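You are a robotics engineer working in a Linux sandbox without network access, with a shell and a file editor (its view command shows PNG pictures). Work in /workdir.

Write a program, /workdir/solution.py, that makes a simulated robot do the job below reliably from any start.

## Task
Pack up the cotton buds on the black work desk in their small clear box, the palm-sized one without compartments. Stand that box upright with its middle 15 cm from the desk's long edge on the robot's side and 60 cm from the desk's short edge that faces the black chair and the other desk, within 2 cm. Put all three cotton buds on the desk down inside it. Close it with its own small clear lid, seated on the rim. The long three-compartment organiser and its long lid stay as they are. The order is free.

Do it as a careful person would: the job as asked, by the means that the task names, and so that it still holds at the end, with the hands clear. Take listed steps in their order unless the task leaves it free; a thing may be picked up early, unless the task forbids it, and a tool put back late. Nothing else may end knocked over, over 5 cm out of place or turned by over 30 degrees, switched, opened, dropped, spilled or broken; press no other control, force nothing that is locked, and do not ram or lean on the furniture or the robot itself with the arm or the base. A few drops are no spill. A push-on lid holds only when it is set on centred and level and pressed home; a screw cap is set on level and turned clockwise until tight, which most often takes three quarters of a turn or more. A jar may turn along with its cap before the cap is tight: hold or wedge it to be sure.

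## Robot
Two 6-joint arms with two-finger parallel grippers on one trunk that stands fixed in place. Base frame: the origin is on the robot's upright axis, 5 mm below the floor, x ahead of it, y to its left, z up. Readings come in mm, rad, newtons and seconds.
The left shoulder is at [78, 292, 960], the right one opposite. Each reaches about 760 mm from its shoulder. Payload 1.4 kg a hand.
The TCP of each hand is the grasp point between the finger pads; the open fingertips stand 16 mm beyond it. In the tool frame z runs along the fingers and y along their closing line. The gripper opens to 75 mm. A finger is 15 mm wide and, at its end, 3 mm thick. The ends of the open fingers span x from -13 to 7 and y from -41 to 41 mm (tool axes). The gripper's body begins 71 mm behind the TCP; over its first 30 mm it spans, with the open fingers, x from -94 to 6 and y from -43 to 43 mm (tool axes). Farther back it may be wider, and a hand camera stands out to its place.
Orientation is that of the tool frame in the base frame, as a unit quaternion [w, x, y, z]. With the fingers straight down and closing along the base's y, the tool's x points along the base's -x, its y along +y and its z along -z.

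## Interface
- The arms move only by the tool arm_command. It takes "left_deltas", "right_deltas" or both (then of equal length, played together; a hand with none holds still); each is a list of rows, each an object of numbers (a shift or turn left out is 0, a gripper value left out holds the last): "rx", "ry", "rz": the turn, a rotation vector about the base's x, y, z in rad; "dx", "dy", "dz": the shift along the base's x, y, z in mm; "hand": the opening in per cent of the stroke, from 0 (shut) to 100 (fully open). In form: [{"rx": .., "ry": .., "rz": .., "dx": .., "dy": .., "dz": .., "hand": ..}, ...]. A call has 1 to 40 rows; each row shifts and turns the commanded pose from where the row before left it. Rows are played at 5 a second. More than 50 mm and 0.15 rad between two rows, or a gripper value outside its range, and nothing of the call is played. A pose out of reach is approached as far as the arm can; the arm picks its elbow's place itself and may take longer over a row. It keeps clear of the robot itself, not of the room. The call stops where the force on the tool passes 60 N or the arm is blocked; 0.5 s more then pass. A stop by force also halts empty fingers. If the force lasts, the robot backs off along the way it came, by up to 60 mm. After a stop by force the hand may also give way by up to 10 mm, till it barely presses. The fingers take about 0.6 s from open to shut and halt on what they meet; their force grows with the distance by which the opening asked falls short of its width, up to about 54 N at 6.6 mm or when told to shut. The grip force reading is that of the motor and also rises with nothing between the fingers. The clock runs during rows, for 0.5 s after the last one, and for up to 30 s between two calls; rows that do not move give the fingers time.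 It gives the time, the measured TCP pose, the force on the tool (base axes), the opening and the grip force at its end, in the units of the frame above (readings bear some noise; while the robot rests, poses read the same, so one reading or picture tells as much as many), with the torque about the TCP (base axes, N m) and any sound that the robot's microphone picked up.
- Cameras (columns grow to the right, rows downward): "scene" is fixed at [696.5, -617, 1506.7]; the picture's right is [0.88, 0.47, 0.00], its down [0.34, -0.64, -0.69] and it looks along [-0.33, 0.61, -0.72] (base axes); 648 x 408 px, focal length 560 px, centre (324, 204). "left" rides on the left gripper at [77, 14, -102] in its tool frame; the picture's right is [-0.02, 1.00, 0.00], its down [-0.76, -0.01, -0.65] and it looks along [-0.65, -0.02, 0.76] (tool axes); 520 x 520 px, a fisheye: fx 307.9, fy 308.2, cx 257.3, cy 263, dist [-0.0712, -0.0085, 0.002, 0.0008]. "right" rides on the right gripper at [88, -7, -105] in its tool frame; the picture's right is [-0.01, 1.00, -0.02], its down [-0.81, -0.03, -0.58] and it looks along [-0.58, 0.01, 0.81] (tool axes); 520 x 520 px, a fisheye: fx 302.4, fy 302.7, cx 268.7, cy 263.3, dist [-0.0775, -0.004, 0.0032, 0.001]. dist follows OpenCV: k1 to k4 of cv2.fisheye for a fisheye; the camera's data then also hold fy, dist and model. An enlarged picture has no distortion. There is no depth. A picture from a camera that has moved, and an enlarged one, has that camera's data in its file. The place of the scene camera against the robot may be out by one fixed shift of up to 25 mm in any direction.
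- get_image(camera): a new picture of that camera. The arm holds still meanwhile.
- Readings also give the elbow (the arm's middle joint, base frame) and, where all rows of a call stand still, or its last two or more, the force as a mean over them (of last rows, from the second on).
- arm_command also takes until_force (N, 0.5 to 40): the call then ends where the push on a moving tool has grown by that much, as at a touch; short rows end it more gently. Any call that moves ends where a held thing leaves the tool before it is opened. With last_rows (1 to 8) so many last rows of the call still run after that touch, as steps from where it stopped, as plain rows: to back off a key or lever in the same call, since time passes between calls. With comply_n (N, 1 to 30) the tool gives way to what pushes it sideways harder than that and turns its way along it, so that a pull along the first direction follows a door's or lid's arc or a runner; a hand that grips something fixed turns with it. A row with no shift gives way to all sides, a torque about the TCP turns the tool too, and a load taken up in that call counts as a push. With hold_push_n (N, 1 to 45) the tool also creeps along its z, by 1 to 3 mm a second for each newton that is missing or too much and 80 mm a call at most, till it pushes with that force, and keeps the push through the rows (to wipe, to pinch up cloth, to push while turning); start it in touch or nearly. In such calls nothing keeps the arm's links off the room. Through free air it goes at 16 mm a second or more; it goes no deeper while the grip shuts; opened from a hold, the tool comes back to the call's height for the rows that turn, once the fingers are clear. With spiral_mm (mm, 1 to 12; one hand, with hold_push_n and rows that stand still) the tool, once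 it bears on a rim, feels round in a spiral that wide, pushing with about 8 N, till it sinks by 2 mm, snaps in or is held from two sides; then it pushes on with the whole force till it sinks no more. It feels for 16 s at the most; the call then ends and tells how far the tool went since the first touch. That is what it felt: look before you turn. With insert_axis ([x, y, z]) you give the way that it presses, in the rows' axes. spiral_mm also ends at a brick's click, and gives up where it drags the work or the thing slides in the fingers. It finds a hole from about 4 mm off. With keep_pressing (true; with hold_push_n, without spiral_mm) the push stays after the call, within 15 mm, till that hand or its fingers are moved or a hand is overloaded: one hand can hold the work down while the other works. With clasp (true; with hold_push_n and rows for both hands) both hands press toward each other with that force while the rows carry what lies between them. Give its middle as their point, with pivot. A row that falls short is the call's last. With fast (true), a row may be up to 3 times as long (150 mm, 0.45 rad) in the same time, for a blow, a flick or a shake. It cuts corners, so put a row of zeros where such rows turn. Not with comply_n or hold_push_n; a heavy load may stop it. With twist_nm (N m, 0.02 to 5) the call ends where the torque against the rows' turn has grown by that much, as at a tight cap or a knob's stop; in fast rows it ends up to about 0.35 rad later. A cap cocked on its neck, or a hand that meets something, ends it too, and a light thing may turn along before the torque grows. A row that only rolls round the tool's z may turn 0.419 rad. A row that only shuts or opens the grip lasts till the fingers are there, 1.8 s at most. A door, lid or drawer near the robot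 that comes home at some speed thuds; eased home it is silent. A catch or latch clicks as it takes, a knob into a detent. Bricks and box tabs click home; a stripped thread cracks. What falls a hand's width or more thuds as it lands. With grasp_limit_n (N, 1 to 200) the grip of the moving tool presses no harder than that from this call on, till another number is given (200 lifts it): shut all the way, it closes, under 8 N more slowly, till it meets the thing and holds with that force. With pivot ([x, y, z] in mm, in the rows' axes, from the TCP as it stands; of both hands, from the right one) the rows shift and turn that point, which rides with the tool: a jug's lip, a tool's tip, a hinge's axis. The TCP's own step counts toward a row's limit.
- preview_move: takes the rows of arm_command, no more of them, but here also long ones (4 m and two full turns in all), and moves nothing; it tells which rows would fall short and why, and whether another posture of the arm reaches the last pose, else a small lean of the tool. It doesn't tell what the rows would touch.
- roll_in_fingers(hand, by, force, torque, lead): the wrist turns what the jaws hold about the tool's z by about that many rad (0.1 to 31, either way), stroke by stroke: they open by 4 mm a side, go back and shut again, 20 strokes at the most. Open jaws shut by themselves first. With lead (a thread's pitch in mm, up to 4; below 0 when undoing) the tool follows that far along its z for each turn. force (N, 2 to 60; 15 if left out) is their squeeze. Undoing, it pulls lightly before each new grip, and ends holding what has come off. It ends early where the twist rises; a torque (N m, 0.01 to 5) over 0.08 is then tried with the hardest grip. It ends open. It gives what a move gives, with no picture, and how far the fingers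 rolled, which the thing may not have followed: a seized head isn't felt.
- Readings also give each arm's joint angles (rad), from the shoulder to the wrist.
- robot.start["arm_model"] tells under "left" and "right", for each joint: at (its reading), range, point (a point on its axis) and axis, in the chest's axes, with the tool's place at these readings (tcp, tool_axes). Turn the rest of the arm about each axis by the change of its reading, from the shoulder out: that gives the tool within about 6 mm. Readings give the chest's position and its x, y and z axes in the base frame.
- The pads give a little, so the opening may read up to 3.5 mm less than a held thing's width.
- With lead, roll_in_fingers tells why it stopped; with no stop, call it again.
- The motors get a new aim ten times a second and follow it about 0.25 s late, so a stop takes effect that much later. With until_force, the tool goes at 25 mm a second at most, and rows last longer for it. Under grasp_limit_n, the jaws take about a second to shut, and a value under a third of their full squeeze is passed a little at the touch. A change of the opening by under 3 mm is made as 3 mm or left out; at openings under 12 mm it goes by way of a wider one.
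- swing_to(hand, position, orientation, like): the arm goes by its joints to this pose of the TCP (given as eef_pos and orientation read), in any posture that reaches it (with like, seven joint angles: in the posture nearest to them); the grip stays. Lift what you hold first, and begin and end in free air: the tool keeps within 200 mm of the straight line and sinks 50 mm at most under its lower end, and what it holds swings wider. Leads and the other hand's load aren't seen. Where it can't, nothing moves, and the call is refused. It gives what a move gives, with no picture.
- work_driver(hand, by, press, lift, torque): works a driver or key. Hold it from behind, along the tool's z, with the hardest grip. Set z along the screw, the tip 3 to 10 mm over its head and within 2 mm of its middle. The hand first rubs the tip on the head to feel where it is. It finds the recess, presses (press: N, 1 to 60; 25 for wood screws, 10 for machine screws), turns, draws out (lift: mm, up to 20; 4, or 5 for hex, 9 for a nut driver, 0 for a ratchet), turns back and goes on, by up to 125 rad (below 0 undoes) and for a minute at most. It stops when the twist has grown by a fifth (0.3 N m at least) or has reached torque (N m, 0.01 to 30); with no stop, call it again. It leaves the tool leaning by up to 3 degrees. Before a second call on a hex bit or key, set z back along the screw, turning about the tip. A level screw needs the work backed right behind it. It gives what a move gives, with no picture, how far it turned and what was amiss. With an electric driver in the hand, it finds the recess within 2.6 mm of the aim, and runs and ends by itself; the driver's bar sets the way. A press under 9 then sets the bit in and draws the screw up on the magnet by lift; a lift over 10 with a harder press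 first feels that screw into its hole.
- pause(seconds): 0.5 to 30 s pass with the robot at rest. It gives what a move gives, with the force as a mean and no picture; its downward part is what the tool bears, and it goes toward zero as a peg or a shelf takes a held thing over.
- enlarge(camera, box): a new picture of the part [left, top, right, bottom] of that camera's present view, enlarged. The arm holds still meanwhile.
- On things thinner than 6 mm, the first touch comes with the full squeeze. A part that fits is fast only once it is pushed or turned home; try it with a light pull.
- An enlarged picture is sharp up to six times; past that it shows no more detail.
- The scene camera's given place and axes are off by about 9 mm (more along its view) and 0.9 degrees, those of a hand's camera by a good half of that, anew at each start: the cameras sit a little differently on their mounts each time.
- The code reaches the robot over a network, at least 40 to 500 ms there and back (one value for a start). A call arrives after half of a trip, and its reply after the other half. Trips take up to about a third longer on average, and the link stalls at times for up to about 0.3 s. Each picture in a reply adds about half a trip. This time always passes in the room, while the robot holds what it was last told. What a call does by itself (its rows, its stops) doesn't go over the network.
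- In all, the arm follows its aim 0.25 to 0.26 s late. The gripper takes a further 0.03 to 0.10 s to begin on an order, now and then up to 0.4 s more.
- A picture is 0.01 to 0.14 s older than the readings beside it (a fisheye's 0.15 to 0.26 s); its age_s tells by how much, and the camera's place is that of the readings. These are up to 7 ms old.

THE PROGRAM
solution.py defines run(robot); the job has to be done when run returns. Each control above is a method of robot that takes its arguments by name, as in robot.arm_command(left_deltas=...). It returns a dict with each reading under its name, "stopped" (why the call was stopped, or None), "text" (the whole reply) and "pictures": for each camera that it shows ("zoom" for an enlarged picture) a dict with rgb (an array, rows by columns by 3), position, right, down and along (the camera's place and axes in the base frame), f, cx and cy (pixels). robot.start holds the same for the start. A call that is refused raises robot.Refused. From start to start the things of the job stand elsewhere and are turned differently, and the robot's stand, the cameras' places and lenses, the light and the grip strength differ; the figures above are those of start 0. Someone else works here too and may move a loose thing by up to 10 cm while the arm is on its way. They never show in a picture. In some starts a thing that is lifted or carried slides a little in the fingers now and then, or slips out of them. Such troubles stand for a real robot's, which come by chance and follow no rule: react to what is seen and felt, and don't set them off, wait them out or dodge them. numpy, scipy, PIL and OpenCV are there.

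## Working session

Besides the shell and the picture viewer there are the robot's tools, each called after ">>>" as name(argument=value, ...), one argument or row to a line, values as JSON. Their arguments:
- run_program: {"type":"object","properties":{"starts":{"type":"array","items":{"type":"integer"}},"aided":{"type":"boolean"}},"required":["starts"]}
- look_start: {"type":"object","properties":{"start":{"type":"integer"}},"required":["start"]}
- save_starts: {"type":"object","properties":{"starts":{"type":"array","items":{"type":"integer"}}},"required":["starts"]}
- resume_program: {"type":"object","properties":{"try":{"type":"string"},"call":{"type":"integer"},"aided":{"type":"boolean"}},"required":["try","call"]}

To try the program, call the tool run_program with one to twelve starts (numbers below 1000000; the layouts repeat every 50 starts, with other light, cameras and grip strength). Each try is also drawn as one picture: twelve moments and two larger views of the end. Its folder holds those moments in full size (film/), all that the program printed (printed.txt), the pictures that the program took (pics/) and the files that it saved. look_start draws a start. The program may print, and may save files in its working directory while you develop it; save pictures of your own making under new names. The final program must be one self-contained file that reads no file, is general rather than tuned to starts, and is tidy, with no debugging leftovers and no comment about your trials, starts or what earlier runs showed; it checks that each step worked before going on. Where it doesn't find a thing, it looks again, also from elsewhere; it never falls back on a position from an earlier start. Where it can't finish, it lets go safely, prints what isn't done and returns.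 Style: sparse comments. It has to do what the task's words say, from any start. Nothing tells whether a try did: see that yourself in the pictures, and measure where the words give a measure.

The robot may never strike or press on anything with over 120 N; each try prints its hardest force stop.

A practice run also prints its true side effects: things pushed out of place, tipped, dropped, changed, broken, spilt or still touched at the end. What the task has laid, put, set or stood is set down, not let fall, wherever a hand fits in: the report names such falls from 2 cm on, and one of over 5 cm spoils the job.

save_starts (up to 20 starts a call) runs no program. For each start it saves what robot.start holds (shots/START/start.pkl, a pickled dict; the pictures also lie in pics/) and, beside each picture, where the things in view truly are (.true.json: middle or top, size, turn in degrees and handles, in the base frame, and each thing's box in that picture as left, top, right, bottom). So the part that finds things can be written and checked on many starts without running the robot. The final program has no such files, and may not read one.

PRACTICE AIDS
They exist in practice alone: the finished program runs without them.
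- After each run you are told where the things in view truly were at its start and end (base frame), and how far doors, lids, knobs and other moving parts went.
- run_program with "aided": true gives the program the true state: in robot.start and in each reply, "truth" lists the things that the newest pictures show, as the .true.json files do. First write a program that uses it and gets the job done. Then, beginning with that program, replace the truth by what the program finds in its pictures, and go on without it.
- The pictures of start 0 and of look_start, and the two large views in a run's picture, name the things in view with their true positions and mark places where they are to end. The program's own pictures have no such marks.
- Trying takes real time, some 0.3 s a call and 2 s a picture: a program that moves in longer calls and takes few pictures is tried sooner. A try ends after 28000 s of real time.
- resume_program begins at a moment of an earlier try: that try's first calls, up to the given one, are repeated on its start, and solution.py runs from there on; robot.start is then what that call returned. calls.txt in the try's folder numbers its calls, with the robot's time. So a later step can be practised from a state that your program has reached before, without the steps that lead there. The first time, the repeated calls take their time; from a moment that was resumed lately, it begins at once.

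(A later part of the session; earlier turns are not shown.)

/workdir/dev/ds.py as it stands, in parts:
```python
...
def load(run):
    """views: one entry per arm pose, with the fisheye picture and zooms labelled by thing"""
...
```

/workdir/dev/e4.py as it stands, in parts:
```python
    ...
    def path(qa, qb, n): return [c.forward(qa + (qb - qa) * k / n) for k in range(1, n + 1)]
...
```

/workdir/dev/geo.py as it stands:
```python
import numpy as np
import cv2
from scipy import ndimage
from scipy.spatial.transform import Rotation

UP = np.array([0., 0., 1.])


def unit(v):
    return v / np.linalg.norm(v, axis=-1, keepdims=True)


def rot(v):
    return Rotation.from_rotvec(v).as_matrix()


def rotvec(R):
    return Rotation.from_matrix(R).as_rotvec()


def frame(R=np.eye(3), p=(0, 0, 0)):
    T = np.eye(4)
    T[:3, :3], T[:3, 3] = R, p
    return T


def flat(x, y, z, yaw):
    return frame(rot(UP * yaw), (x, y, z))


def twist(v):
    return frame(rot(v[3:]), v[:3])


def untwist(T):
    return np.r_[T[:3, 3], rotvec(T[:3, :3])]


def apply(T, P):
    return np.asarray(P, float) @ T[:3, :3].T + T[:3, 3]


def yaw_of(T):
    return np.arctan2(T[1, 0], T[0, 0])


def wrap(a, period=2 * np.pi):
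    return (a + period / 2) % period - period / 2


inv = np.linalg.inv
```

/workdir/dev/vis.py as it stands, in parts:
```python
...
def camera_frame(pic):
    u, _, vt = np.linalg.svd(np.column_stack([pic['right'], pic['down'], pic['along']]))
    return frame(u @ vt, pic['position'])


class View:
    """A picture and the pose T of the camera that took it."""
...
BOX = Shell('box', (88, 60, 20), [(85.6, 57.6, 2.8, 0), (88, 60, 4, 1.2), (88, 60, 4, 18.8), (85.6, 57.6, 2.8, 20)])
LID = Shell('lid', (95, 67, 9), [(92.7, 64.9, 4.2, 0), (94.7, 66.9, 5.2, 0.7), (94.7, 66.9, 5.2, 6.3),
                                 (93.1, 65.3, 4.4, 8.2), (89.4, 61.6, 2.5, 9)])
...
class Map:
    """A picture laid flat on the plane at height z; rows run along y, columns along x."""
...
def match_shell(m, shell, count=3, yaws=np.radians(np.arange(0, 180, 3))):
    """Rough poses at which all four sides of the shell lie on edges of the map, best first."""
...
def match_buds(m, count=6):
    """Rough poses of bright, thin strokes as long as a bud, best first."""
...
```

```bash
cd /workdir && cat dev/e9.py dev/e10.py dev/e11.py dev/e12.py; cat tmp/last.sh tmp/txt.py tmp/lm.py tmp/dr.py; ls runs | tail -20; ls shots/0 shots/0/pics; cat shots/0/pics/*scene.true.json | head -c 3500
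```

```text
def run(robot):
    w = World(robot); L, R = w.arms
    R.go(frame(rot([0, -1.1, 0]) @ DOWN, (480, -330, 1100)), 950); dbg(R.calibrate())
    L.go(frame(DOWN, (250, 450, 1000)), 950)
    w.assume(BOX, tpose('cotton bud box')); w.assume(LID, tpose('cotton bud box lid'))
    B = facing(R, w.place(BOX))
    for yaw, h in ((0, 160), (1.2, 110), (-.6, 110), (0, 70)):
        R.go(over(B @ flat(0, 0, 0, yaw), h), 850, 75)
        w.sight(R, BOX, 30 if h > 150 else 15)
        if h > 150: w.sight(R, LID, 30)
    Ld = w.place(LID); b = bearing(R, Ld[:3, 3]); C = flat(*Ld[:3, 3], b)
    R.go(over(C, 9 + 10, .55), 820, 20, within=2)
    R.shift(-16 * UP, 2)
    to = np.array([C[0, 3], B[1, 3] - 130, 0])
    R.shift(to - C[:3, 3] * (1, 1, 0), 8); R.shift(np.array([470 - C[0, 3], 0, 0]), 8); R.shift(40 * UP); R.look()
    w.assume(LID, tpose('cotton bud box lid'))
    R.go(over(facing(R, w.place(LID)), 100), 850, 75); w.sight(R, LID, 30)
    R.go(over(facing(R, w.place(LID)), 40), 800, 75); w.sight(R, LID)
    C = facing(R, w.place(LID))
    R.go(over(C, 14), 780, 75, within=1.5)
    R.shift(-16 * UP, 2); R.grip(0, 12); G = inv(R.pose) @ C; R.look(apply(C, LID.points), 8); R.shift(45 * UP)
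    S, info, sc = fit_shell(R.look(apply(R.pose @ G, LID.points), 8), LID, R.pose @ G)
    dbg('held', sc, untwist(inv(R.pose @ G) @ S) * (1, 1, 1, 57, 57, 57)); show(); G = inv(R.pose) @ S
    B = facing(R, w.place(BOX))
    pts = lambda: np.vstack([apply(R.pose @ G, LID.points), apply(B, BOX.points)])
    for x, y, h in ((25, -85, 35), (25, 85, 35), (-13, 0, 42), (-8, 0, 35), (10, 0, 42), (0, 0, 42)):
        R.go(B @ flat(x, y, h, 0) @ inv(G), w.desk + 55)
        v = R.look(pts(), 6)
        Tb, ib, sb = fit_shell(v, BOX, B); Tl, il, sl = fit_shell(v, LID, R.pose @ G)
        dbg('box', sb, untwist(inv(B) @ Tb) * (1, 1, 1, 57, 57, 57), 'lid', sl, untwist(inv(R.pose @ G) @ Tl) * (1, 1, 1, 57, 57, 57))
    show()
def run(robot):
    w = World(robot); L, R = w.arms
    R.go(frame(rot([0, -1.1, 0]) @ DOWN, (480, -330, 1100)), 950); dbg(R.calibrate())
    L.go(frame(DOWN, (250, 450, 1000)), 950)
    w.assume(BOX, tpose('cotton bud box')); w.assume(LID, tpose('cotton bud box lid'))
    B = facing(R, w.place(BOX))
    for yaw, h in ((0, 160), (1.2, 110), (-.6, 110), (0, 70)):
        R.go(over(B @ flat(0, 0, 0, yaw), h), 850, 75)
        w.sight(R, BOX, 30 if h > 150 else 15)
        if h > 150: w.sight(R, LID, 30)
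    Ld = w.place(LID); b = bearing(R, Ld[:3, 3]); C = flat(*Ld[:3, 3], b)
    R.go(over(C, 9 + 10, .55), 820, 20, within=2)
    R.shift(-16 * UP, 2)
    to = np.array([C[0, 3], B[1, 3] - 130, 0])
    R.shift(to - C[:3, 3] * (1, 1, 0), 8); R.shift(np.array([470 - C[0, 3], 0, 0]), 8); R.shift(40 * UP); R.look()
    w.assume(LID, tpose('cotton bud box lid'))
    R.go(over(facing(R, w.place(LID)), 100), 850, 75); w.sight(R, LID, 30)
    R.go(over(facing(R, w.place(LID)), 40), 800, 75); w.sight(R, LID)
    C = facing(R, w.place(LID))
    R.go(over(C, 14), 780, 75, within=1.5)
    R.shift(-16 * UP, 2); R.grip(0, 12); G = inv(R.pose) @ C; R.look(apply(C, LID.points), 8); R.shift(45 * UP)
    S, info, sc = fit_shell(R.look(apply(R.pose @ G, LID.points), 8), LID, R.pose @ G)
    dbg('held', sc, untwist(inv(R.pose @ G) @ S) * (1, 1, 1, 57, 57, 57)); show(); G = inv(R.pose) @ S
    B = facing(R, w.place(BOX))
    pts = lambda: np.vstack([apply(R.pose @ G, LID.points), apply(B, BOX.points)])
    for x, y, h in ((25, -85, 35), (25, 85, 35), (-13, 0, 42), (-8, 0, 35), (10, 0, 42), (0, 0, 42)):
        R.go(B @ flat(x, y, h, 0) @ inv(G), w.desk + 55)
        v = R.look(pts(), 6)
        Tb, ib, sb = fit_shell(v, BOX, B); Tl, il, sl = fit_shell(v, LID, R.pose @ G)
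        dbg('box', sb, untwist(inv(B) @ Tb) * (1, 1, 1, 57, 57, 57), 'lid', sl, untwist(inv(R.pose @ G) @ Tl) * (1, 1, 1, 57, 57, 57))
    show()
    DIR = np.array(eval(open('/workdir/args.txt').read()))
    for k in (2, 1.6, 1.2, .8, .4, 0):
        R.go(B @ flat(10, 0, 42, 0) @ inv(G), w.desk + 55)
        v = R.look(pts(), 10)
        Tb, ib, sb = fit_shell(v, BOX, B); Tb, ib, sb = fit_shell(v, BOX, Tb); Tl, il, sl = fit_shell(v, LID, R.pose @ G)
        if not w.take_in(R, BOX, v, Tb, ib, 3): w.assume(BOX, Tb); w.take_in(R, BOX, v, Tb, ib)
        B = facing(R, w.place(BOX)); G = R.eye_mount @ inv(v.T) @ Tl
        R.go(B @ flat(*(DIR * k), 24, 0) @ inv(G), 0, within=.4)
        R.shift(-9 * UP, 2); e = untwist(inv(B) @ R.pose @ G); dbg('TRY', k, sb, sl, e[:3], np.degrees(e[3:]), R.force)
        R.shift(-10 * UP, 2); e = untwist(inv(B) @ R.pose @ G); dbg('   ', k, e[:3], np.degrees(e[3:]), R.force)
        R.look(pts(), 6); t = truth('cotton bud box lid')[0]; dbg(t['centre'], t['tilt'], truth('cotton bud box')[0]['centre'])
        if t['centre'][2] < truth('cotton bud box')[0]['centre'][2] + 13.5: break
        R.shift(40 * UP, 40)
def run(robot):
    w = World(robot); L, R = w.arms
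    R.go(frame(rot([0, -1.1, 0]) @ DOWN, (480, -330, 1100)), 950); dbg(R.calibrate())
    L.go(frame(DOWN, (250, 450, 1000)), 950)
    w.assume(BOX, tpose('cotton bud box')); w.assume(LID, tpose('cotton bud box lid'))
    B = facing(R, w.place(BOX))
    for yaw, h in ((0, 160), (1.2, 110), (-.6, 110), (0, 70)):
        R.go(over(B @ flat(0, 0, 0, yaw), h), 850, 75)
        w.sight(R, BOX, 30 if h > 150 else 15)
        if h > 150: w.sight(R, LID, 30)
    Ld = w.place(LID); b = bearing(R, Ld[:3, 3]); C = flat(*Ld[:3, 3], b)
    R.go(over(C, 9 + 10, .55), 820, 20, within=2)
    R.shift(-16 * UP, 2)
    to = np.array([C[0, 3], B[1, 3] - 130, 0])
    R.shift(to - C[:3, 3] * (1, 1, 0), 8); R.shift(np.array([470 - C[0, 3], 0, 0]), 8); R.shift(40 * UP); R.look()
    w.assume(LID, tpose('cotton bud box lid'))
    R.go(over(facing(R, w.place(LID)), 100), 850, 75); w.sight(R, LID, 30)
    R.go(over(facing(R, w.place(LID)), 40), 800, 75); w.sight(R, LID)
    C = facing(R, w.place(LID))
    R.go(over(C, 14), 780, 75, within=1.5)
    R.shift(-16 * UP, 2); R.grip(0, 12); G = inv(R.pose) @ C; R.look(apply(C, LID.points), 8); R.shift(45 * UP)
    S, info, sc = fit_shell(R.look(apply(R.pose @ G, LID.points), 8), LID, R.pose @ G)
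    dbg('held', sc, untwist(inv(R.pose @ G) @ S) * (1, 1, 1, 57, 57, 57)); show(); G = inv(R.pose) @ S
    B = facing(R, w.place(BOX))
    pts = lambda: np.vstack([apply(R.pose @ G, LID.points), apply(B, BOX.points)])
    for x, y, h in ((25, -85, 35), (25, 85, 35), (-13, 0, 42), (-8, 0, 35), (10, 0, 42), (0, 0, 42)):
        R.go(B @ flat(x, y, h, 0) @ inv(G), w.desk + 55)
        v = R.look(pts(), 6)
        Tb, ib, sb = fit_shell(v, BOX, B); Tl, il, sl = fit_shell(v, LID, R.pose @ G)
        dbg('box', sb, untwist(inv(B) @ Tb) * (1, 1, 1, 57, 57, 57), 'lid', sl, untwist(inv(R.pose @ G) @ Tl) * (1, 1, 1, 57, 57, 57))
    show()
    DIR = np.array(eval(open('/workdir/args.txt').read()))
    for k in (2, 1.6, 1.2, .8, .4, 0):
        R.go(B @ flat(10, 0, 42, 0) @ inv(G), w.desk + 55)
        v = R.look(pts(), 10)
        Tb, ib, sb = fit_shell(v, BOX, B); Tb, ib, sb = fit_shell(v, BOX, Tb); Tl, il, sl = fit_shell(v, LID, R.pose @ G)
        if not w.take_in(R, BOX, v, Tb, ib, 3): w.assume(BOX, Tb); w.take_in(R, BOX, v, Tb, ib)
        B = facing(R, w.place(BOX)); G = R.eye_mount @ inv(v.T) @ Tl
        R.go(B @ flat(*(DIR * k), 24, 0) @ inv(G), 0, within=.4)
        R.shift(-9 * UP, 2); e = untwist(inv(B) @ R.pose @ G); dbg('TRY', k, sb, sl, e[:3], np.degrees(e[3:]), R.force)
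        R.shift(-10 * UP, 2); e = untwist(inv(B) @ R.pose @ G); dbg('   ', k, e[:3], np.degrees(e[3:]), R.force)
        R.look(pts(), 6); t = truth('cotton bud box lid')[0]; dbg(t['centre'], t['tilt'], truth('cotton bud box')[0]['centre'])
        break
    def see(tag):
        R.go(over(B, 85), w.desk + 70, 75)
        T = B @ flat(0, 0, 17, 0); v = R.look(apply(T, LID.points), 15)
        S, info, sc = fit_shell(v, LID, T); S, info, sc = fit_shell(v, LID, S)
        e = untwist(inv(B) @ S); dbg(tag, sc, e[:3], np.degrees(e[3:])); show(); return S
    R.grip(75); R.shift(50 * UP); S = see('released')
    if DIR[0]:
        R.go(over(B, 14, 0, 47.5 + 4 + 7 + 8), w.desk + 60, 40, within=1.5)
        for k in range(7):
            R.shift(-3.5 * B[:3, 0], 2); R.look(apply(B, BOX.points), 15); dbg(untwist(inv(B) @ R.pose)[:3]); show()
        R.shift(12 * B[:3, 0]); R.shift(50 * UP)
    else:
        R.go(over(B @ flat(0, 3, 0, 0), 14), w.desk + 60, 75, within=1.)
        for k in range(6):
            R.shift(-2.5 * B[:3, 1], 2); R.look(apply(B, BOX.points), 15); dbg(untwist(inv(B) @ R.pose)[:3]); show()
        R.shift(5 * B[:3, 1]); R.shift(50 * UP)
    S = see('nudged'); C = flat(*S[:2, 3], w.desk, yaw_of(S))
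    R.go(over(C, 36), w.desk + 60, 30, within=2)
    for k in range(4):
        R.shift(-15 * UP, 4); dbg(untwist(inv(B) @ R.pose)[:3], R.force)
    R.shift(90 * UP); see('pressed')
def run(robot):
    w = World(robot); L, R = w.arms
    for a in (R, L):
        a.go(frame(rot([0, -1.1, 0]) @ DOWN, (480, a.side * 330, 1100)), 950); dbg(a.calibrate())
        a.go(frame(DOWN, (250, a.side * 450, 1000)), 950, 75)
    things = [t for n in ('cotton bud box', 'cotton bud box lid', 'cotton bud') for t in robot.start['truth'] if t['name'] == n]
    for a, x, y, h, p in ((R, 370, -440, 220, 0), (R, 400, -150, 290, .1), (R, 380, -60, 170, 0), (L, 400, 170, 290, .1), (L, 500, 200, 200, .1)):
        if a is L: R.go(frame(DOWN, (250, -450, 1000)), 950, 75)
        T = frame(rot((0, -p, 0)) @ DOWN, (x, y, 750 + h)); dbg('reach', a.chain.solve(T)[1])
        a.go(T, 900, 75); v = a.look()
        if h == 290:
            for t in things:
                uv = v.project(t['centre'])
                if v.inside(uv, 20) and abs(t['centre'][1] - y) < 260: a.look([t['centre']], 80); dbg('zoom', t['name'], t['centre'])
#!/bin/bash
d=$(ls -d /workdir/runs/${2:-*}* | tail -1); echo $d; awk -v n=${1:-0} '{i=substr($1,2)+0; if(i>=n) print}' $d/dbg.txt | grep -v -e "] go " -e "] tip " | cut -c1-190
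import pickle,sys,glob
L=pickle.load(open(sorted(glob.glob('/workdir/runs/%s*'%sys.argv[1]))[0]+'/log.pkl','rb'))
for i,(n,k,r) in enumerate(L):
    if n in('arm_command','pause','swing_to'):
        ex=[l[:250] for l in r['text'].split('\n') if l and not l.startswith(('t:','left_','right_','chest','right joints','truth','left joints'))]
        if ex: print(i,ex)
# lm.py run cols scale idx...
import sys, cv2, numpy as np, pickle, glob
d=sorted(glob.glob('runs/%s*'%sys.argv[1]))[0]
L=pickle.load(open(d+'/log.pkl','rb')); cols=int(sys.argv[2]); sc=float(sys.argv[3]); ims=[]
for a in sys.argv[4:]:
    g=1
    if a.endswith('g'): a=a[:-1]; g=.6
    p=list(L[int(a)][2]['pictures'].values())[0]
    im=p['rgb'] if isinstance(p['rgb'],np.ndarray) else cv2.imdecode(np.frombuffer(p['rgb'],np.uint8),1)
    im=np.uint8((im[:,:,::-1]/255.)**g*255)
    im=cv2.resize(im,None,fx=sc,fy=sc,interpolation=cv2.INTER_AREA); cv2.putText(im,a,(3,14),0,.5,(0,255,255),1); ims.append(im)
H=max(i.shape[0] for i in ims); W=max(i.shape[1] for i in ims)
ims=[cv2.copyMakeBorder(i,0,H-i.shape[0],0,W-i.shape[1],0) for i in ims]
while len(ims)%cols: ims.append(np.zeros_like(ims[0]))
cv2.imwrite('tmp/a.png',np.vstack([np.hstack(ims[i:i+cols]) for i in range(0,len(ims),cols)]))
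import numpy as np, cv2
def overlay(v,dbgs,gain=.7,size=None,txt=''):
    im=np.uint8(np.clip((v.rgb[:,:,::-1]/255)**gain*300,0,255)).copy(); k=1 if size is None else size/max(im.shape)
    im=cv2.resize(im,None,fx=k,fy=k,interpolation=cv2.INTER_CUBIC)
    for X,n,off,sup,seen in dbgs:
        for p,s in list(zip((v.project(X)+.5)*k-.5,sup))[::2]: cv2.circle(im,tuple(np.int32(p*16)),14,(0,int(255*min(1,s*1.5)),int(255*(1-min(1,s*1.5)))),-1,cv2.LINE_AA,4)
    cv2.putText(im,txt,(3,14),0,.5,(0,255,255),1); return im
def save(ims,cols,path='/workdir/tmp/a.png'):
    H=max(i.shape[0] for i in ims); W=max(i.shape[1] for i in ims)
    ims=[cv2.copyMakeBorder(i,0,H-i.shape[0],0,W-i.shape[1],0) for i in ims]
    while len(ims)%cols: ims.append(np.zeros_like(ims[0]))
    cv2.imwrite(path,np.vstack([np.hstack(ims[i:i+cols]) for i in range(0,len(ims),cols)]))
006_start11
006_start3
007_start1
007_start3
008_start1
009_start1
010_start1
011_start1
012_start0
012_start13
012_start16
013_start13
014_start13
015_start13
016_start18
016_start2
016_start20
016_start25
016_start28
016_start8
shots/0:
pics
start.pkl

shots/0/pics:
000_left.json
000_left.png
000_left.true.json
000_right.json
000_right.png
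000_right.true.json
000_scene.json
000_scene.png
000_scene.true.json
{"time_s": 0.0, "things": [{"name": "cotton bud box", "centre": [475.0, -127.0, 765.0], "size": [88.0, 60.0, 20.0], "yaw": 4.0, "tilt": 0, "foot_top_z": [755.0, 775.0], "box": [300, 252, 364, 303]}, {"name": "work desk", "top": [731.0, 139.0, 755.0], "size": [1213.0, 712.0], "yaw": -87.0}, {"name": "cotton bud", "centre": [407.0, 264.0, 757.0], "size": [73.0, 5.0, 4.0], "yaw": -177.0, "tilt": 0, "foot_top_z": [755.0, 759.0], "box": [372, 129, 406, 140]}, {"name": "cotton bud", "centre": [415.0, -27.0, 757.0], "size": [73.0, 5.0, 4.0], "yaw": -77.0, "tilt": 0, "foot_top_z": [755.0, 759.0], "box": [321, 212, 334, 242]}, {"name": "cotton bud", "centre": [514.0, 349.0, 757.0], "size": [73.0, 5.0, 4.0], "yaw": 104.0, "tilt": 0, "foot_top_z": [755.0, 759.0], "box": [449, 117, 453, 139]}, {"name": "cotton bud box lid", "centre": [588.0, -124.0, 760.0], "size": [95.0, 67.0, 9.0], "yaw": -56.0, "tilt": 0, "foot_top_z": [755.0, 764.0], "box": [371, 279, 425, 336]}]}
```

View /workdir/start0/pics/000_scene.png

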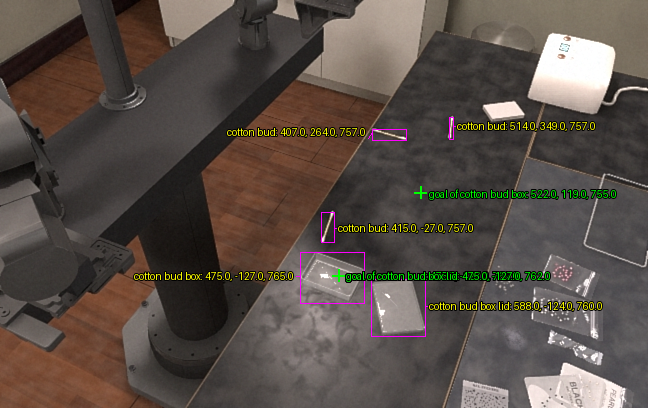

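```bash
cd /workdir && cat > tmp/lay.py <<'E'
import json,glob,numpy as np
for s in range(30):
    T={}
    for f in glob.glob(f'shots/{s}/pics/*.true.json'):
        for t in json.load(open(f))['things']:
            T[(t['name'],tuple(t.get('centre',t.get('top'))))]=t
    o=[]
    for (n,c),t in sorted(T.items()):
        if n=='work desk':
            a=np.radians(t['yaw']); u=np.array([np.cos(a),np.sin(a)]); v=np.array([-u[1],u[0]])
            cor=np.array(c[:2])+u*t['size'][0]/2-v*t['size'][1]/2
            o.append('G%d,%d z%d a%d'%(*(cor-u*600+v*150),c[2],t['yaw']+90))
        else: o.append('%s%d,%d/%d'%({'cotton bud':'b','cotton bud box':'B','cotton bud box lid':'L'}.get(n,n),c[0],c[1],(t['yaw']+90)%180-90))
    print(s,' '.join(o))
E
python3 tmp/lay.py; cat runs/015_start13/dbg.txt | grep -v '] go' | tail -40 | cut -c1-160; python3 tmp/txt.py 015 | tail -5
```

```text
0 b407,264/3 b415,-27/-77 b514,349/-76 B475,-127/4 L588,-124/-56 G525,121 z755 a3
[44] box 0.88 [ 0.03  0.69 -0.01  0.14  0.1   0.04] lid 0.55 [ 0.08 -0.01 -0.02 -0.02 -0.1  -0.07]
[44] TRUE bud box [376.0, -102.0, 759.0] 0.0 0 [749.0, 769.0]
[44] TRUE bud box lid [376.0, -102.0, 794.0] 0.0 0 [789.0, 799.0]
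[53] TRY 2 0.89 0.67 [ 3.1   0.5  20.02] [-0.11 -0.16 -0.44] [0.3 0.3 3.1]
[54]     2 [ 3.39  0.6  16.34] [-0.11 -0.05 -0.32] [-0.7 -0.1  6.7]
[55] [380.0, -102.0, 771.0] 3 [376.0, -102.0, 759.0]
[59] released 0.63 [-0.79 -0.24 18.78] [ 0.6  -0.49  0.3 ]
[59] TRUE bud box [376.0, -102.0, 759.0] 0.0 0 [749.0, 769.0]
[59] TRUE bud box lid [379.0, -103.0, 771.0] 0.0 3 [763.0, 778.0]
[63] [62.19 -1.44 26.22]
[63] TRUE bud box [376.0, -102.0, 759.0] 0.0 0 [749.0, 769.0]
[63] TRUE bud box lid [379.0, -103.0, 771.0] 0.0 3 [763.0, 778.0]
[65] [56.3  -3.12 20.64]
[65] TRUE bud box [376.0, -102.0, 759.0] 0.0 0 [749.0, 769.0]
[65] TRUE bud box lid [379.0, -103.0, 771.0] 0.0 3 [763.0, 778.0]
[67] [54.59 -3.03 19.33]
[67] TRUE bud box [375.0, -102.0, 759.0] 0.0 0 [749.0, 769.0]
[67] TRUE bud box lid [378.0, -103.0, 771.0] 0.0 3 [763.0, 778.0]
[69] [51.97 -4.02 19.13]
[69] TRUE bud box [375.0, -102.0, 759.0] 0.0 0 [749.0, 769.0]
[69] TRUE bud box lid [375.0, -103.0, 770.0] 0.0 3 [764.0, 777.0]
[71] [48.24 -5.22 19.42]
[71] TRUE bud box [371.0, -103.0, 759.0] 0.0 0 [749.0, 769.0]
[71] TRUE bud box lid [372.0, -103.0, 770.0] 0.0 3 [764.0, 777.0]
[73] [45.33 -4.82 19.42]
[73] TRUE bud box [368.0, -103.0, 759.0] 0.0 0 [749.0, 769.0]
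[73] TRUE bud box lid [368.0, -103.0, 770.0] 0.0 3 [764.0, 777.0]
[75] [41.72 -4.53 19.7 ]
[75] TRUE bud box [365.0, -103.0, 759.0] 0.0 0 [749.0, 769.0]
[75] TRUE bud box lid [365.0, -103.0, 770.0] 0.0 3 [764.0, 777.0]
[79] nudged 0.45 [ 0.1  -0.55 16.9 ] [-0.99  2.57  0.17]
[79] TRUE bud box [364.0, -103.0, 759.0] 0.0 0 [749.0, 769.0]
[79] TRUE bud box lid [365.0, -103.0, 770.0] 0.0 3 [764.0, 777.0]
[81] [ 0.22 -0.1  43.33] [-0.7  0.1  4.7]
[82] [ 0.14  0.11 41.35] [-1.8 -0.8 11.7]
[83] [ 0.14 -0.09 40.16] [-2.8 -1.8 18.7]
[84] [ 0.36  0.31 39.58] [-4.3 -2.5 25.8]
[87] pressed 0.46 [-1.16 -0.63 15.28] [ 0.24  0.33 -0.03]
[87] TRUE bud box [365.0, -102.0, 759.0] 0.0 0 [749.0, 769.0]
[87] TRUE bud box lid [365.0, -103.0, 768.0] 0.0 0 [764.0, 773.0]Traceback (most recent call last):
  File "/workdir/tmp/lay.py", line 13, in <module>
    else: o.append('%s%d,%d/%d'%({'cotton bud':'b','cotton bud box':'B','cotton bud box lid':'L'}.get(n,n),c[0],c[1],(t['yaw']+90)%180-90))
                                                                                                                      ~^^^^^^^
KeyError: 'yaw'
```

```bash
cd /workdir && sed -i "s/        else: o.append/        elif 'yaw' in t: o.append/" tmp/lay.py && python3 tmp/lay.py
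```

```text
0 b407,264/3 b415,-27/-77 b514,349/-76 B475,-127/4 L588,-124/-56 G525,121 z755 a3
1 b357,-3/64 b428,196/41 b586,70/-89 B401,-124/-3 L582,-150/29 practice tile559,397/-18 G445,44 z758 a-1
2 b387,225/-58 b397,28/-25 b637,214/31 B471,-126/-2 L674,-108/54 G503,-5 z752 a-2
3 b376,126/-52 b468,-70/62 b546,321/-77 B480,-187/9 L659,-92/73 G476,78 z754 a6
4 b376,94/-38 b397,-155/-81 b591,96/-19 B416,-318/-1 L589,-108/-30 G476,20 z748 a-4
5 b400,-117/46 b407,248/63 b527,183/-90 B387,-257/-1 L603,-135/61 G459,50 z755 a5
6 b338,-112/-31 b448,74/-72 b540,10/-68 B380,-306/-7 L478,-186/-66 G449,-18 z742 a-6
7 b394,-155/0 b455,208/-4 b486,151/-32 B370,-222/-8 L519,-185/-82 practice tile616,272/-16 G463,-15 z749 a-3
8 b407,234/-3 b435,-169/49 b684,153/-81 B441,-249/0 L670,-28/76 G500,39 z748 a1
9 b318,172/-79 b338,47/-13 b386,288/-74 B376,-143/-1 L616,-107/23 G446,113 z748 a4
10 b493,-169/88 b589,37/-33 b636,151/-31 B434,-250/-4 L602,-188/15 G527,-40 z741 a-5
11 b403,184/33 b418,4/28 b473,293/-85 B520,-109/-4 L632,102/-24 practice tile624,423/42 G510,85 z760 a2
12 b339,61/43 b342,238/9 b421,217/-48 B336,-239/3 L538,-183/-39 practice tile556,407/-26 G444,48 z750 a1
13 b363,76/-82 b460,134/-8 b529,320/26 B376,-102/0 L521,-116/-32 practice tile566,402/-25 G453,64 z749 a-1
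14 b432,-44/15 b568,172/-10 b602,231/-49 B402,-243/0 L676,-178/63 G530,32 z758 a-5
15 b307,52/-79 b426,228/-56 b634,253/-78 B457,-186/7 L533,9/26 G440,128 z743 a4
16 b376,91/-75 b402,329/38 b608,137/-26 B462,-169/-1 L524,-73/-86 G491,124 z759 a4
17 b353,-100/-76 b408,309/66 b559,142/-9 B405,-206/1 L589,38/-27 practice tile606,466/2 G434,113 z749 a6
18 b375,103/-64 b408,299/-51 b541,387/0 B422,20/8 L485,-90/-39 practice tile636,441/54 G502,130 z759 a4
19 b363,189/48 b369,2/-15 b580,159/77 B441,-55/6 L596,-133/-51 practice tile627,330/-28 G490,37 z758 a1
20 b395,-194/-4 b402,227/4 b477,161/74 B382,-318/-6 L586,-252/-55 G484,8 z759 a-5
21 b368,-177/62 b409,229/-35 b576,229/-63 B442,-271/-5 L631,31/27 G492,38 z758 a-3
22 b465,264/-79 b509,-61/-90 b573,230/45 B439,-20/-4 L596,-145/66 practice tile643,389/17 G514,50 z752 a0
23 b487,-61/-89 b494,344/88 b591,332/36 B506,-165/9 L640,-64/15 G505,109 z747 a5
24 b408,-44/-43 b435,33/-76 b656,44/-67 B410,-224/-6 L581,-101/51 G506,45 z745 a-3
25 b378,333/89 b430,154/67 b645,189/-43 B502,-128/1 L704,41/-51 practice tile631,431/-52 G521,128 z746 a3
26 b412,125/-49 b424,27/70 b651,297/-64 B455,-115/7 L626,28/65 G527,119 z746 a3
27 b386,57/88 b464,349/-54 b676,253/48 B520,-187/11 L582,-16/-17 G524,101 z760 a6
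28 b420,58/-23 b463,207/-65 b644,277/60 B525,-59/2 L689,-65/-83 G512,25 z759 a-2
29 b331,59/-34 b433,275/69 b598,291/-8 B389,-180/7 L572,-117/-10 practice tile527,425/-10 G455,84 z745 a6
```

```bash
cd /workdir && cat dev/ds.py; cat > tmp/sv.py <<'E'
import sys; sys.path.insert(0,'dev')
from vis import *
import pickle,json,time
for s in range(30):
    st=pickle.load(open(f'shots/{s}/start.pkl','rb')); pic=st['pictures']['scene']
    th=json.load(open(f'shots/{s}/pics/000_scene.true.json'))['things']
    v=View(pic,camera_frame(pic)); t0=time.time()
    m=Map(v,750,(260,-420),(780,260),2.5); o=[]
    for sh,n in ((BOX,'cotton bud box'),(LID,'cotton bud box lid')):
        c=match_shell(m,sh,8); t=[t for t in th if t['name']==n]
        if not t: o.append('none'); continue
        k=[i for i,(sc,T) in enumerate(c) if np.linalg.norm(T[:2,3]-t[0]['centre'][:2])<35 and abs(wrap(yaw_of(T)-np.radians(t[0]['yaw']),np.pi))<.15]
        o.append('%s %s top %.2f'%(sh.name,[(i,round(float(c[i][0]),2)) for i in k[:1]],c[0][0]))
    m=Map(v,752,(250,-350),(780,520),1.5); c=match_buds(m,10)
    for t in th:
        if t['name']=='cotton bud':
            k=[i for i,(sc,T) in enumerate(c) if np.linalg.norm(T[:2,3]-t['centre'][:2])<45 and abs(wrap(yaw_of(T)-np.radians(t['yaw']),np.pi))<.15]
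            o.append(str([(i,round(float(c[i][0]),2)) for i in k[:1]]))
    print(s,' | '.join(o),len(c),round(time.time()-t0,1))
E
python3 tmp/sv.py
```

```text
import pickle, glob, numpy as np, sys
sys.path.insert(0,'/workdir/dev')
from base import proj, pose, rv, fk, J
def load(run):
    """views: one entry per arm pose, with the fisheye picture and zooms labelled by thing"""
    L=pickle.load(open(glob.glob('/workdir/runs/'+run)[0]+'/log.pkl','rb')); st=L[0][2]
    T=[t for n in('cotton bud box','cotton bud box lid','cotton bud') for t in st['truth'] if t['name']==n]
    views=[]; last=st; prev=st
    for i,(n,k,r) in enumerate(L):
        if n=='arm_command': prev,last=last,r
        if n=='get_image':
            h=k['camera']; v=dict(i=i,h=h,pic=r['pictures'][h],zooms=[],read=last,prev=prev); views.append(v)
            if h!='scene':
                v['want']=[j for j,t in enumerate(T) if (lambda uv:np.hypot(*(uv-260))<235 and uv[1]<400)(proj(v['pic'],t['centre'])[0])]
        if n=='enlarge': views[-1]['zooms'].append(r['pictures']['zoom'])
    for v in views:
        if v['h']!='scene' and v['read'][v['h']+'_eef_pos'][2]<1080 and len(v['want'])==len(v['zooms']): v['z']=dict(zip(v['want'],v['zooms']))
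    desk=[t for t in st['truth'] if t['name']=='work desk'][0]
    return st,T,desk,views
0 box [(1, 0.78)] top 0.96 | lid [(0, 0.97)] top 0.97 | [(2, 0.71)] | [(1, 0.87)] | [(0, 0.91)] 10 7.4
1 box [(5, 0.43)] top 0.81 | lid [] top 0.73 | [(6, 0.29)] | [(1, 0.64)] | [(0, 0.8)] 10 7.3
2 box [(0, 0.97)] top 0.97 | lid [(1, 0.86)] top 0.93 | [(0, 0.84)] | [(1, 0.82)] | [(4, 0.47)] 10 6.9
3 box [(0, 0.98)] top 0.98 | lid [(2, 0.43)] top 0.93 | [(2, 0.87)] | [(1, 0.91)] | [(0, 0.92)] 10 6.7
4 box [(0, 0.94)] top 0.94 | lid [(1, 0.87)] top 0.92 | [(0, 0.85)] | [(1, 0.84)] | [(2, 0.82)] 10 6.5
5 box [(0, 0.92)] top 0.92 | lid [(1, 0.88)] top 0.92 | [(1, 0.9)] | [(0, 0.9)] | [(2, 0.78)] 10 8.6
6 box [(1, 0.94)] top 0.95 | lid [(0, 0.97)] top 0.97 | [(1, 0.78)] | [(0, 0.79)] | [(2, 0.71)] 10 6.5
7 box [(1, 0.84)] top 0.91 | lid [(0, 0.91)] top 0.91 | [(0, 0.87)] | [(2, 0.66)] | [(1, 0.83)] 10 6.4
8 box [(2, 0.58)] top 0.98 | lid [(0, 0.93)] top 0.93 | [(0, 0.87)] | [(1, 0.86)] | [(2, 0.58)] 10 6.5
9 box [(0, 0.91)] top 0.91 | lid [(1, 0.75)] top 0.90 | [(2, 0.86)] | [(1, 0.86)] | [(0, 0.86)] 10 6.9
10 box [(1, 0.89)] top 0.97 | lid [(0, 0.97)] top 0.97 | [(1, 0.87)] | [(2, 0.85)] | [(0, 0.91)] 10 7.1
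11 box [(2, 0.74)] top 0.96 | lid [(0, 0.97)] top 0.97 | [(0, 0.85)] | [(2, 0.8)] | [(1, 0.81)] 10 7.7
12 box [] top 0.99 | lid [(0, 0.98)] top 0.98 | [(1, 0.67)] | [(2, 0.65)] | [(0, 0.83)] 10 7.9
13 box [(0, 0.98)] top 0.98 | lid [(0, 0.97)] top 0.97 | [(0, 0.88)] | [(1, 0.85)] | [(2, 0.77)] 10 8.3
14 box [(0, 0.98)] top 0.98 | lid [(1, 0.79)] top 0.95 | [(1, 0.87)] | [(2, 0.84)] | [(0, 0.88)] 10 7.7
15 box [] top 0.98 | lid [(0, 0.98)] top 0.98 | [(0, 0.89)] | [(1, 0.88)] | [] 10 7.2
16 box [(0, 0.99)] top 0.99 | lid [(0, 0.99)] top 0.99 | [(1, 0.8)] | [(0, 0.88)] | [(2, 0.73)] 10 7.2
17 box [(0, 0.91)] top 0.91 | lid [(2, 0.56)] top 0.87 | [(0, 0.87)] | [(1, 0.82)] | [(2, 0.78)] 10 7.3
18 box [(1, 0.96)] top 0.97 | lid [(0, 0.98)] top 0.98 | [(1, 0.91)] | [(0, 0.91)] | [(2, 0.89)] 10 7.4
19 box [(2, 0.53)] top 0.96 | lid [(0, 0.97)] top 0.97 | [(2, 0.58)] | [(1, 0.71)] | [(0, 0.77)] 10 7.9
20 box [(0, 0.96)] top 0.96 | lid [(1, 0.92)] top 0.94 | [(0, 0.85)] | [(1, 0.85)] | [(2, 0.82)] 10 7.8
21 box [(1, 0.97)] top 0.98 | lid [(0, 0.98)] top 0.98 | [(2, 0.92)] | [(1, 0.93)] | [(0, 0.93)] 10 8.0
22 box [(0, 0.97)] top 0.97 | lid [(0, 0.96)] top 0.96 | [(2, 0.7)] | [(1, 0.81)] | [(0, 0.85)] 10 8.1
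23 box [(0, 0.99)] top 0.99 | lid [(0, 0.97)] top 0.97 | [(1, 0.9)] | [(0, 0.91)] | [(2, 0.88)] 10 7.8
24 box [(1, 0.96)] top 0.97 | lid [(0, 0.99)] top 0.99 | [(0, 0.85)] | [(1, 0.84)] | [(2, 0.74)] 10 7.5
25 box [(1, 0.98)] top 0.98 | lid [(0, 0.97)] top 0.97 | [(0, 0.8)] | [(1, 0.8)] | [(2, 0.8)] 10 7.6
26 box [(1, 0.9)] top 0.96 | lid [(0, 0.99)] top 0.99 | [(1, 0.86)] | [(2, 0.78)] | [(0, 0.89)] 10 7.8
27 box [] top 0.99 | lid [] top 0.99 | [] | [] | [] 10 8.1
28 box [(2, 0.54)] top 0.96 | lid [] top 0.95 | [] | [(2, 0.74)] | [] 10 8.3
29 box [(0, 0.84)] top 0.84 | lid [(1, 0.85)] top 0.86 | [(0, 0.87)] | [(1, 0.83)] | [(2, 0.57)] 10 7.8
```

```bash
cd /workdir && python3 - <<'E'
import cv2,numpy as np,pickle
ims=[]
for s in (1,12,15,27,28,19):
    st=pickle.load(open(f'shots/{s}/start.pkl','rb')); im=st['pictures']['scene']['rgb'][:,:,::-1].copy(); cv2.putText(im,str(s),(5,20),0,.7,(0,255,255),2); ims.append(im)
cv2.imwrite('tmp/a.png',np.vstack([np.hstack(ims[i:i+2]) for i in (0,2,4)]))
E
```

```text
(no output)
```

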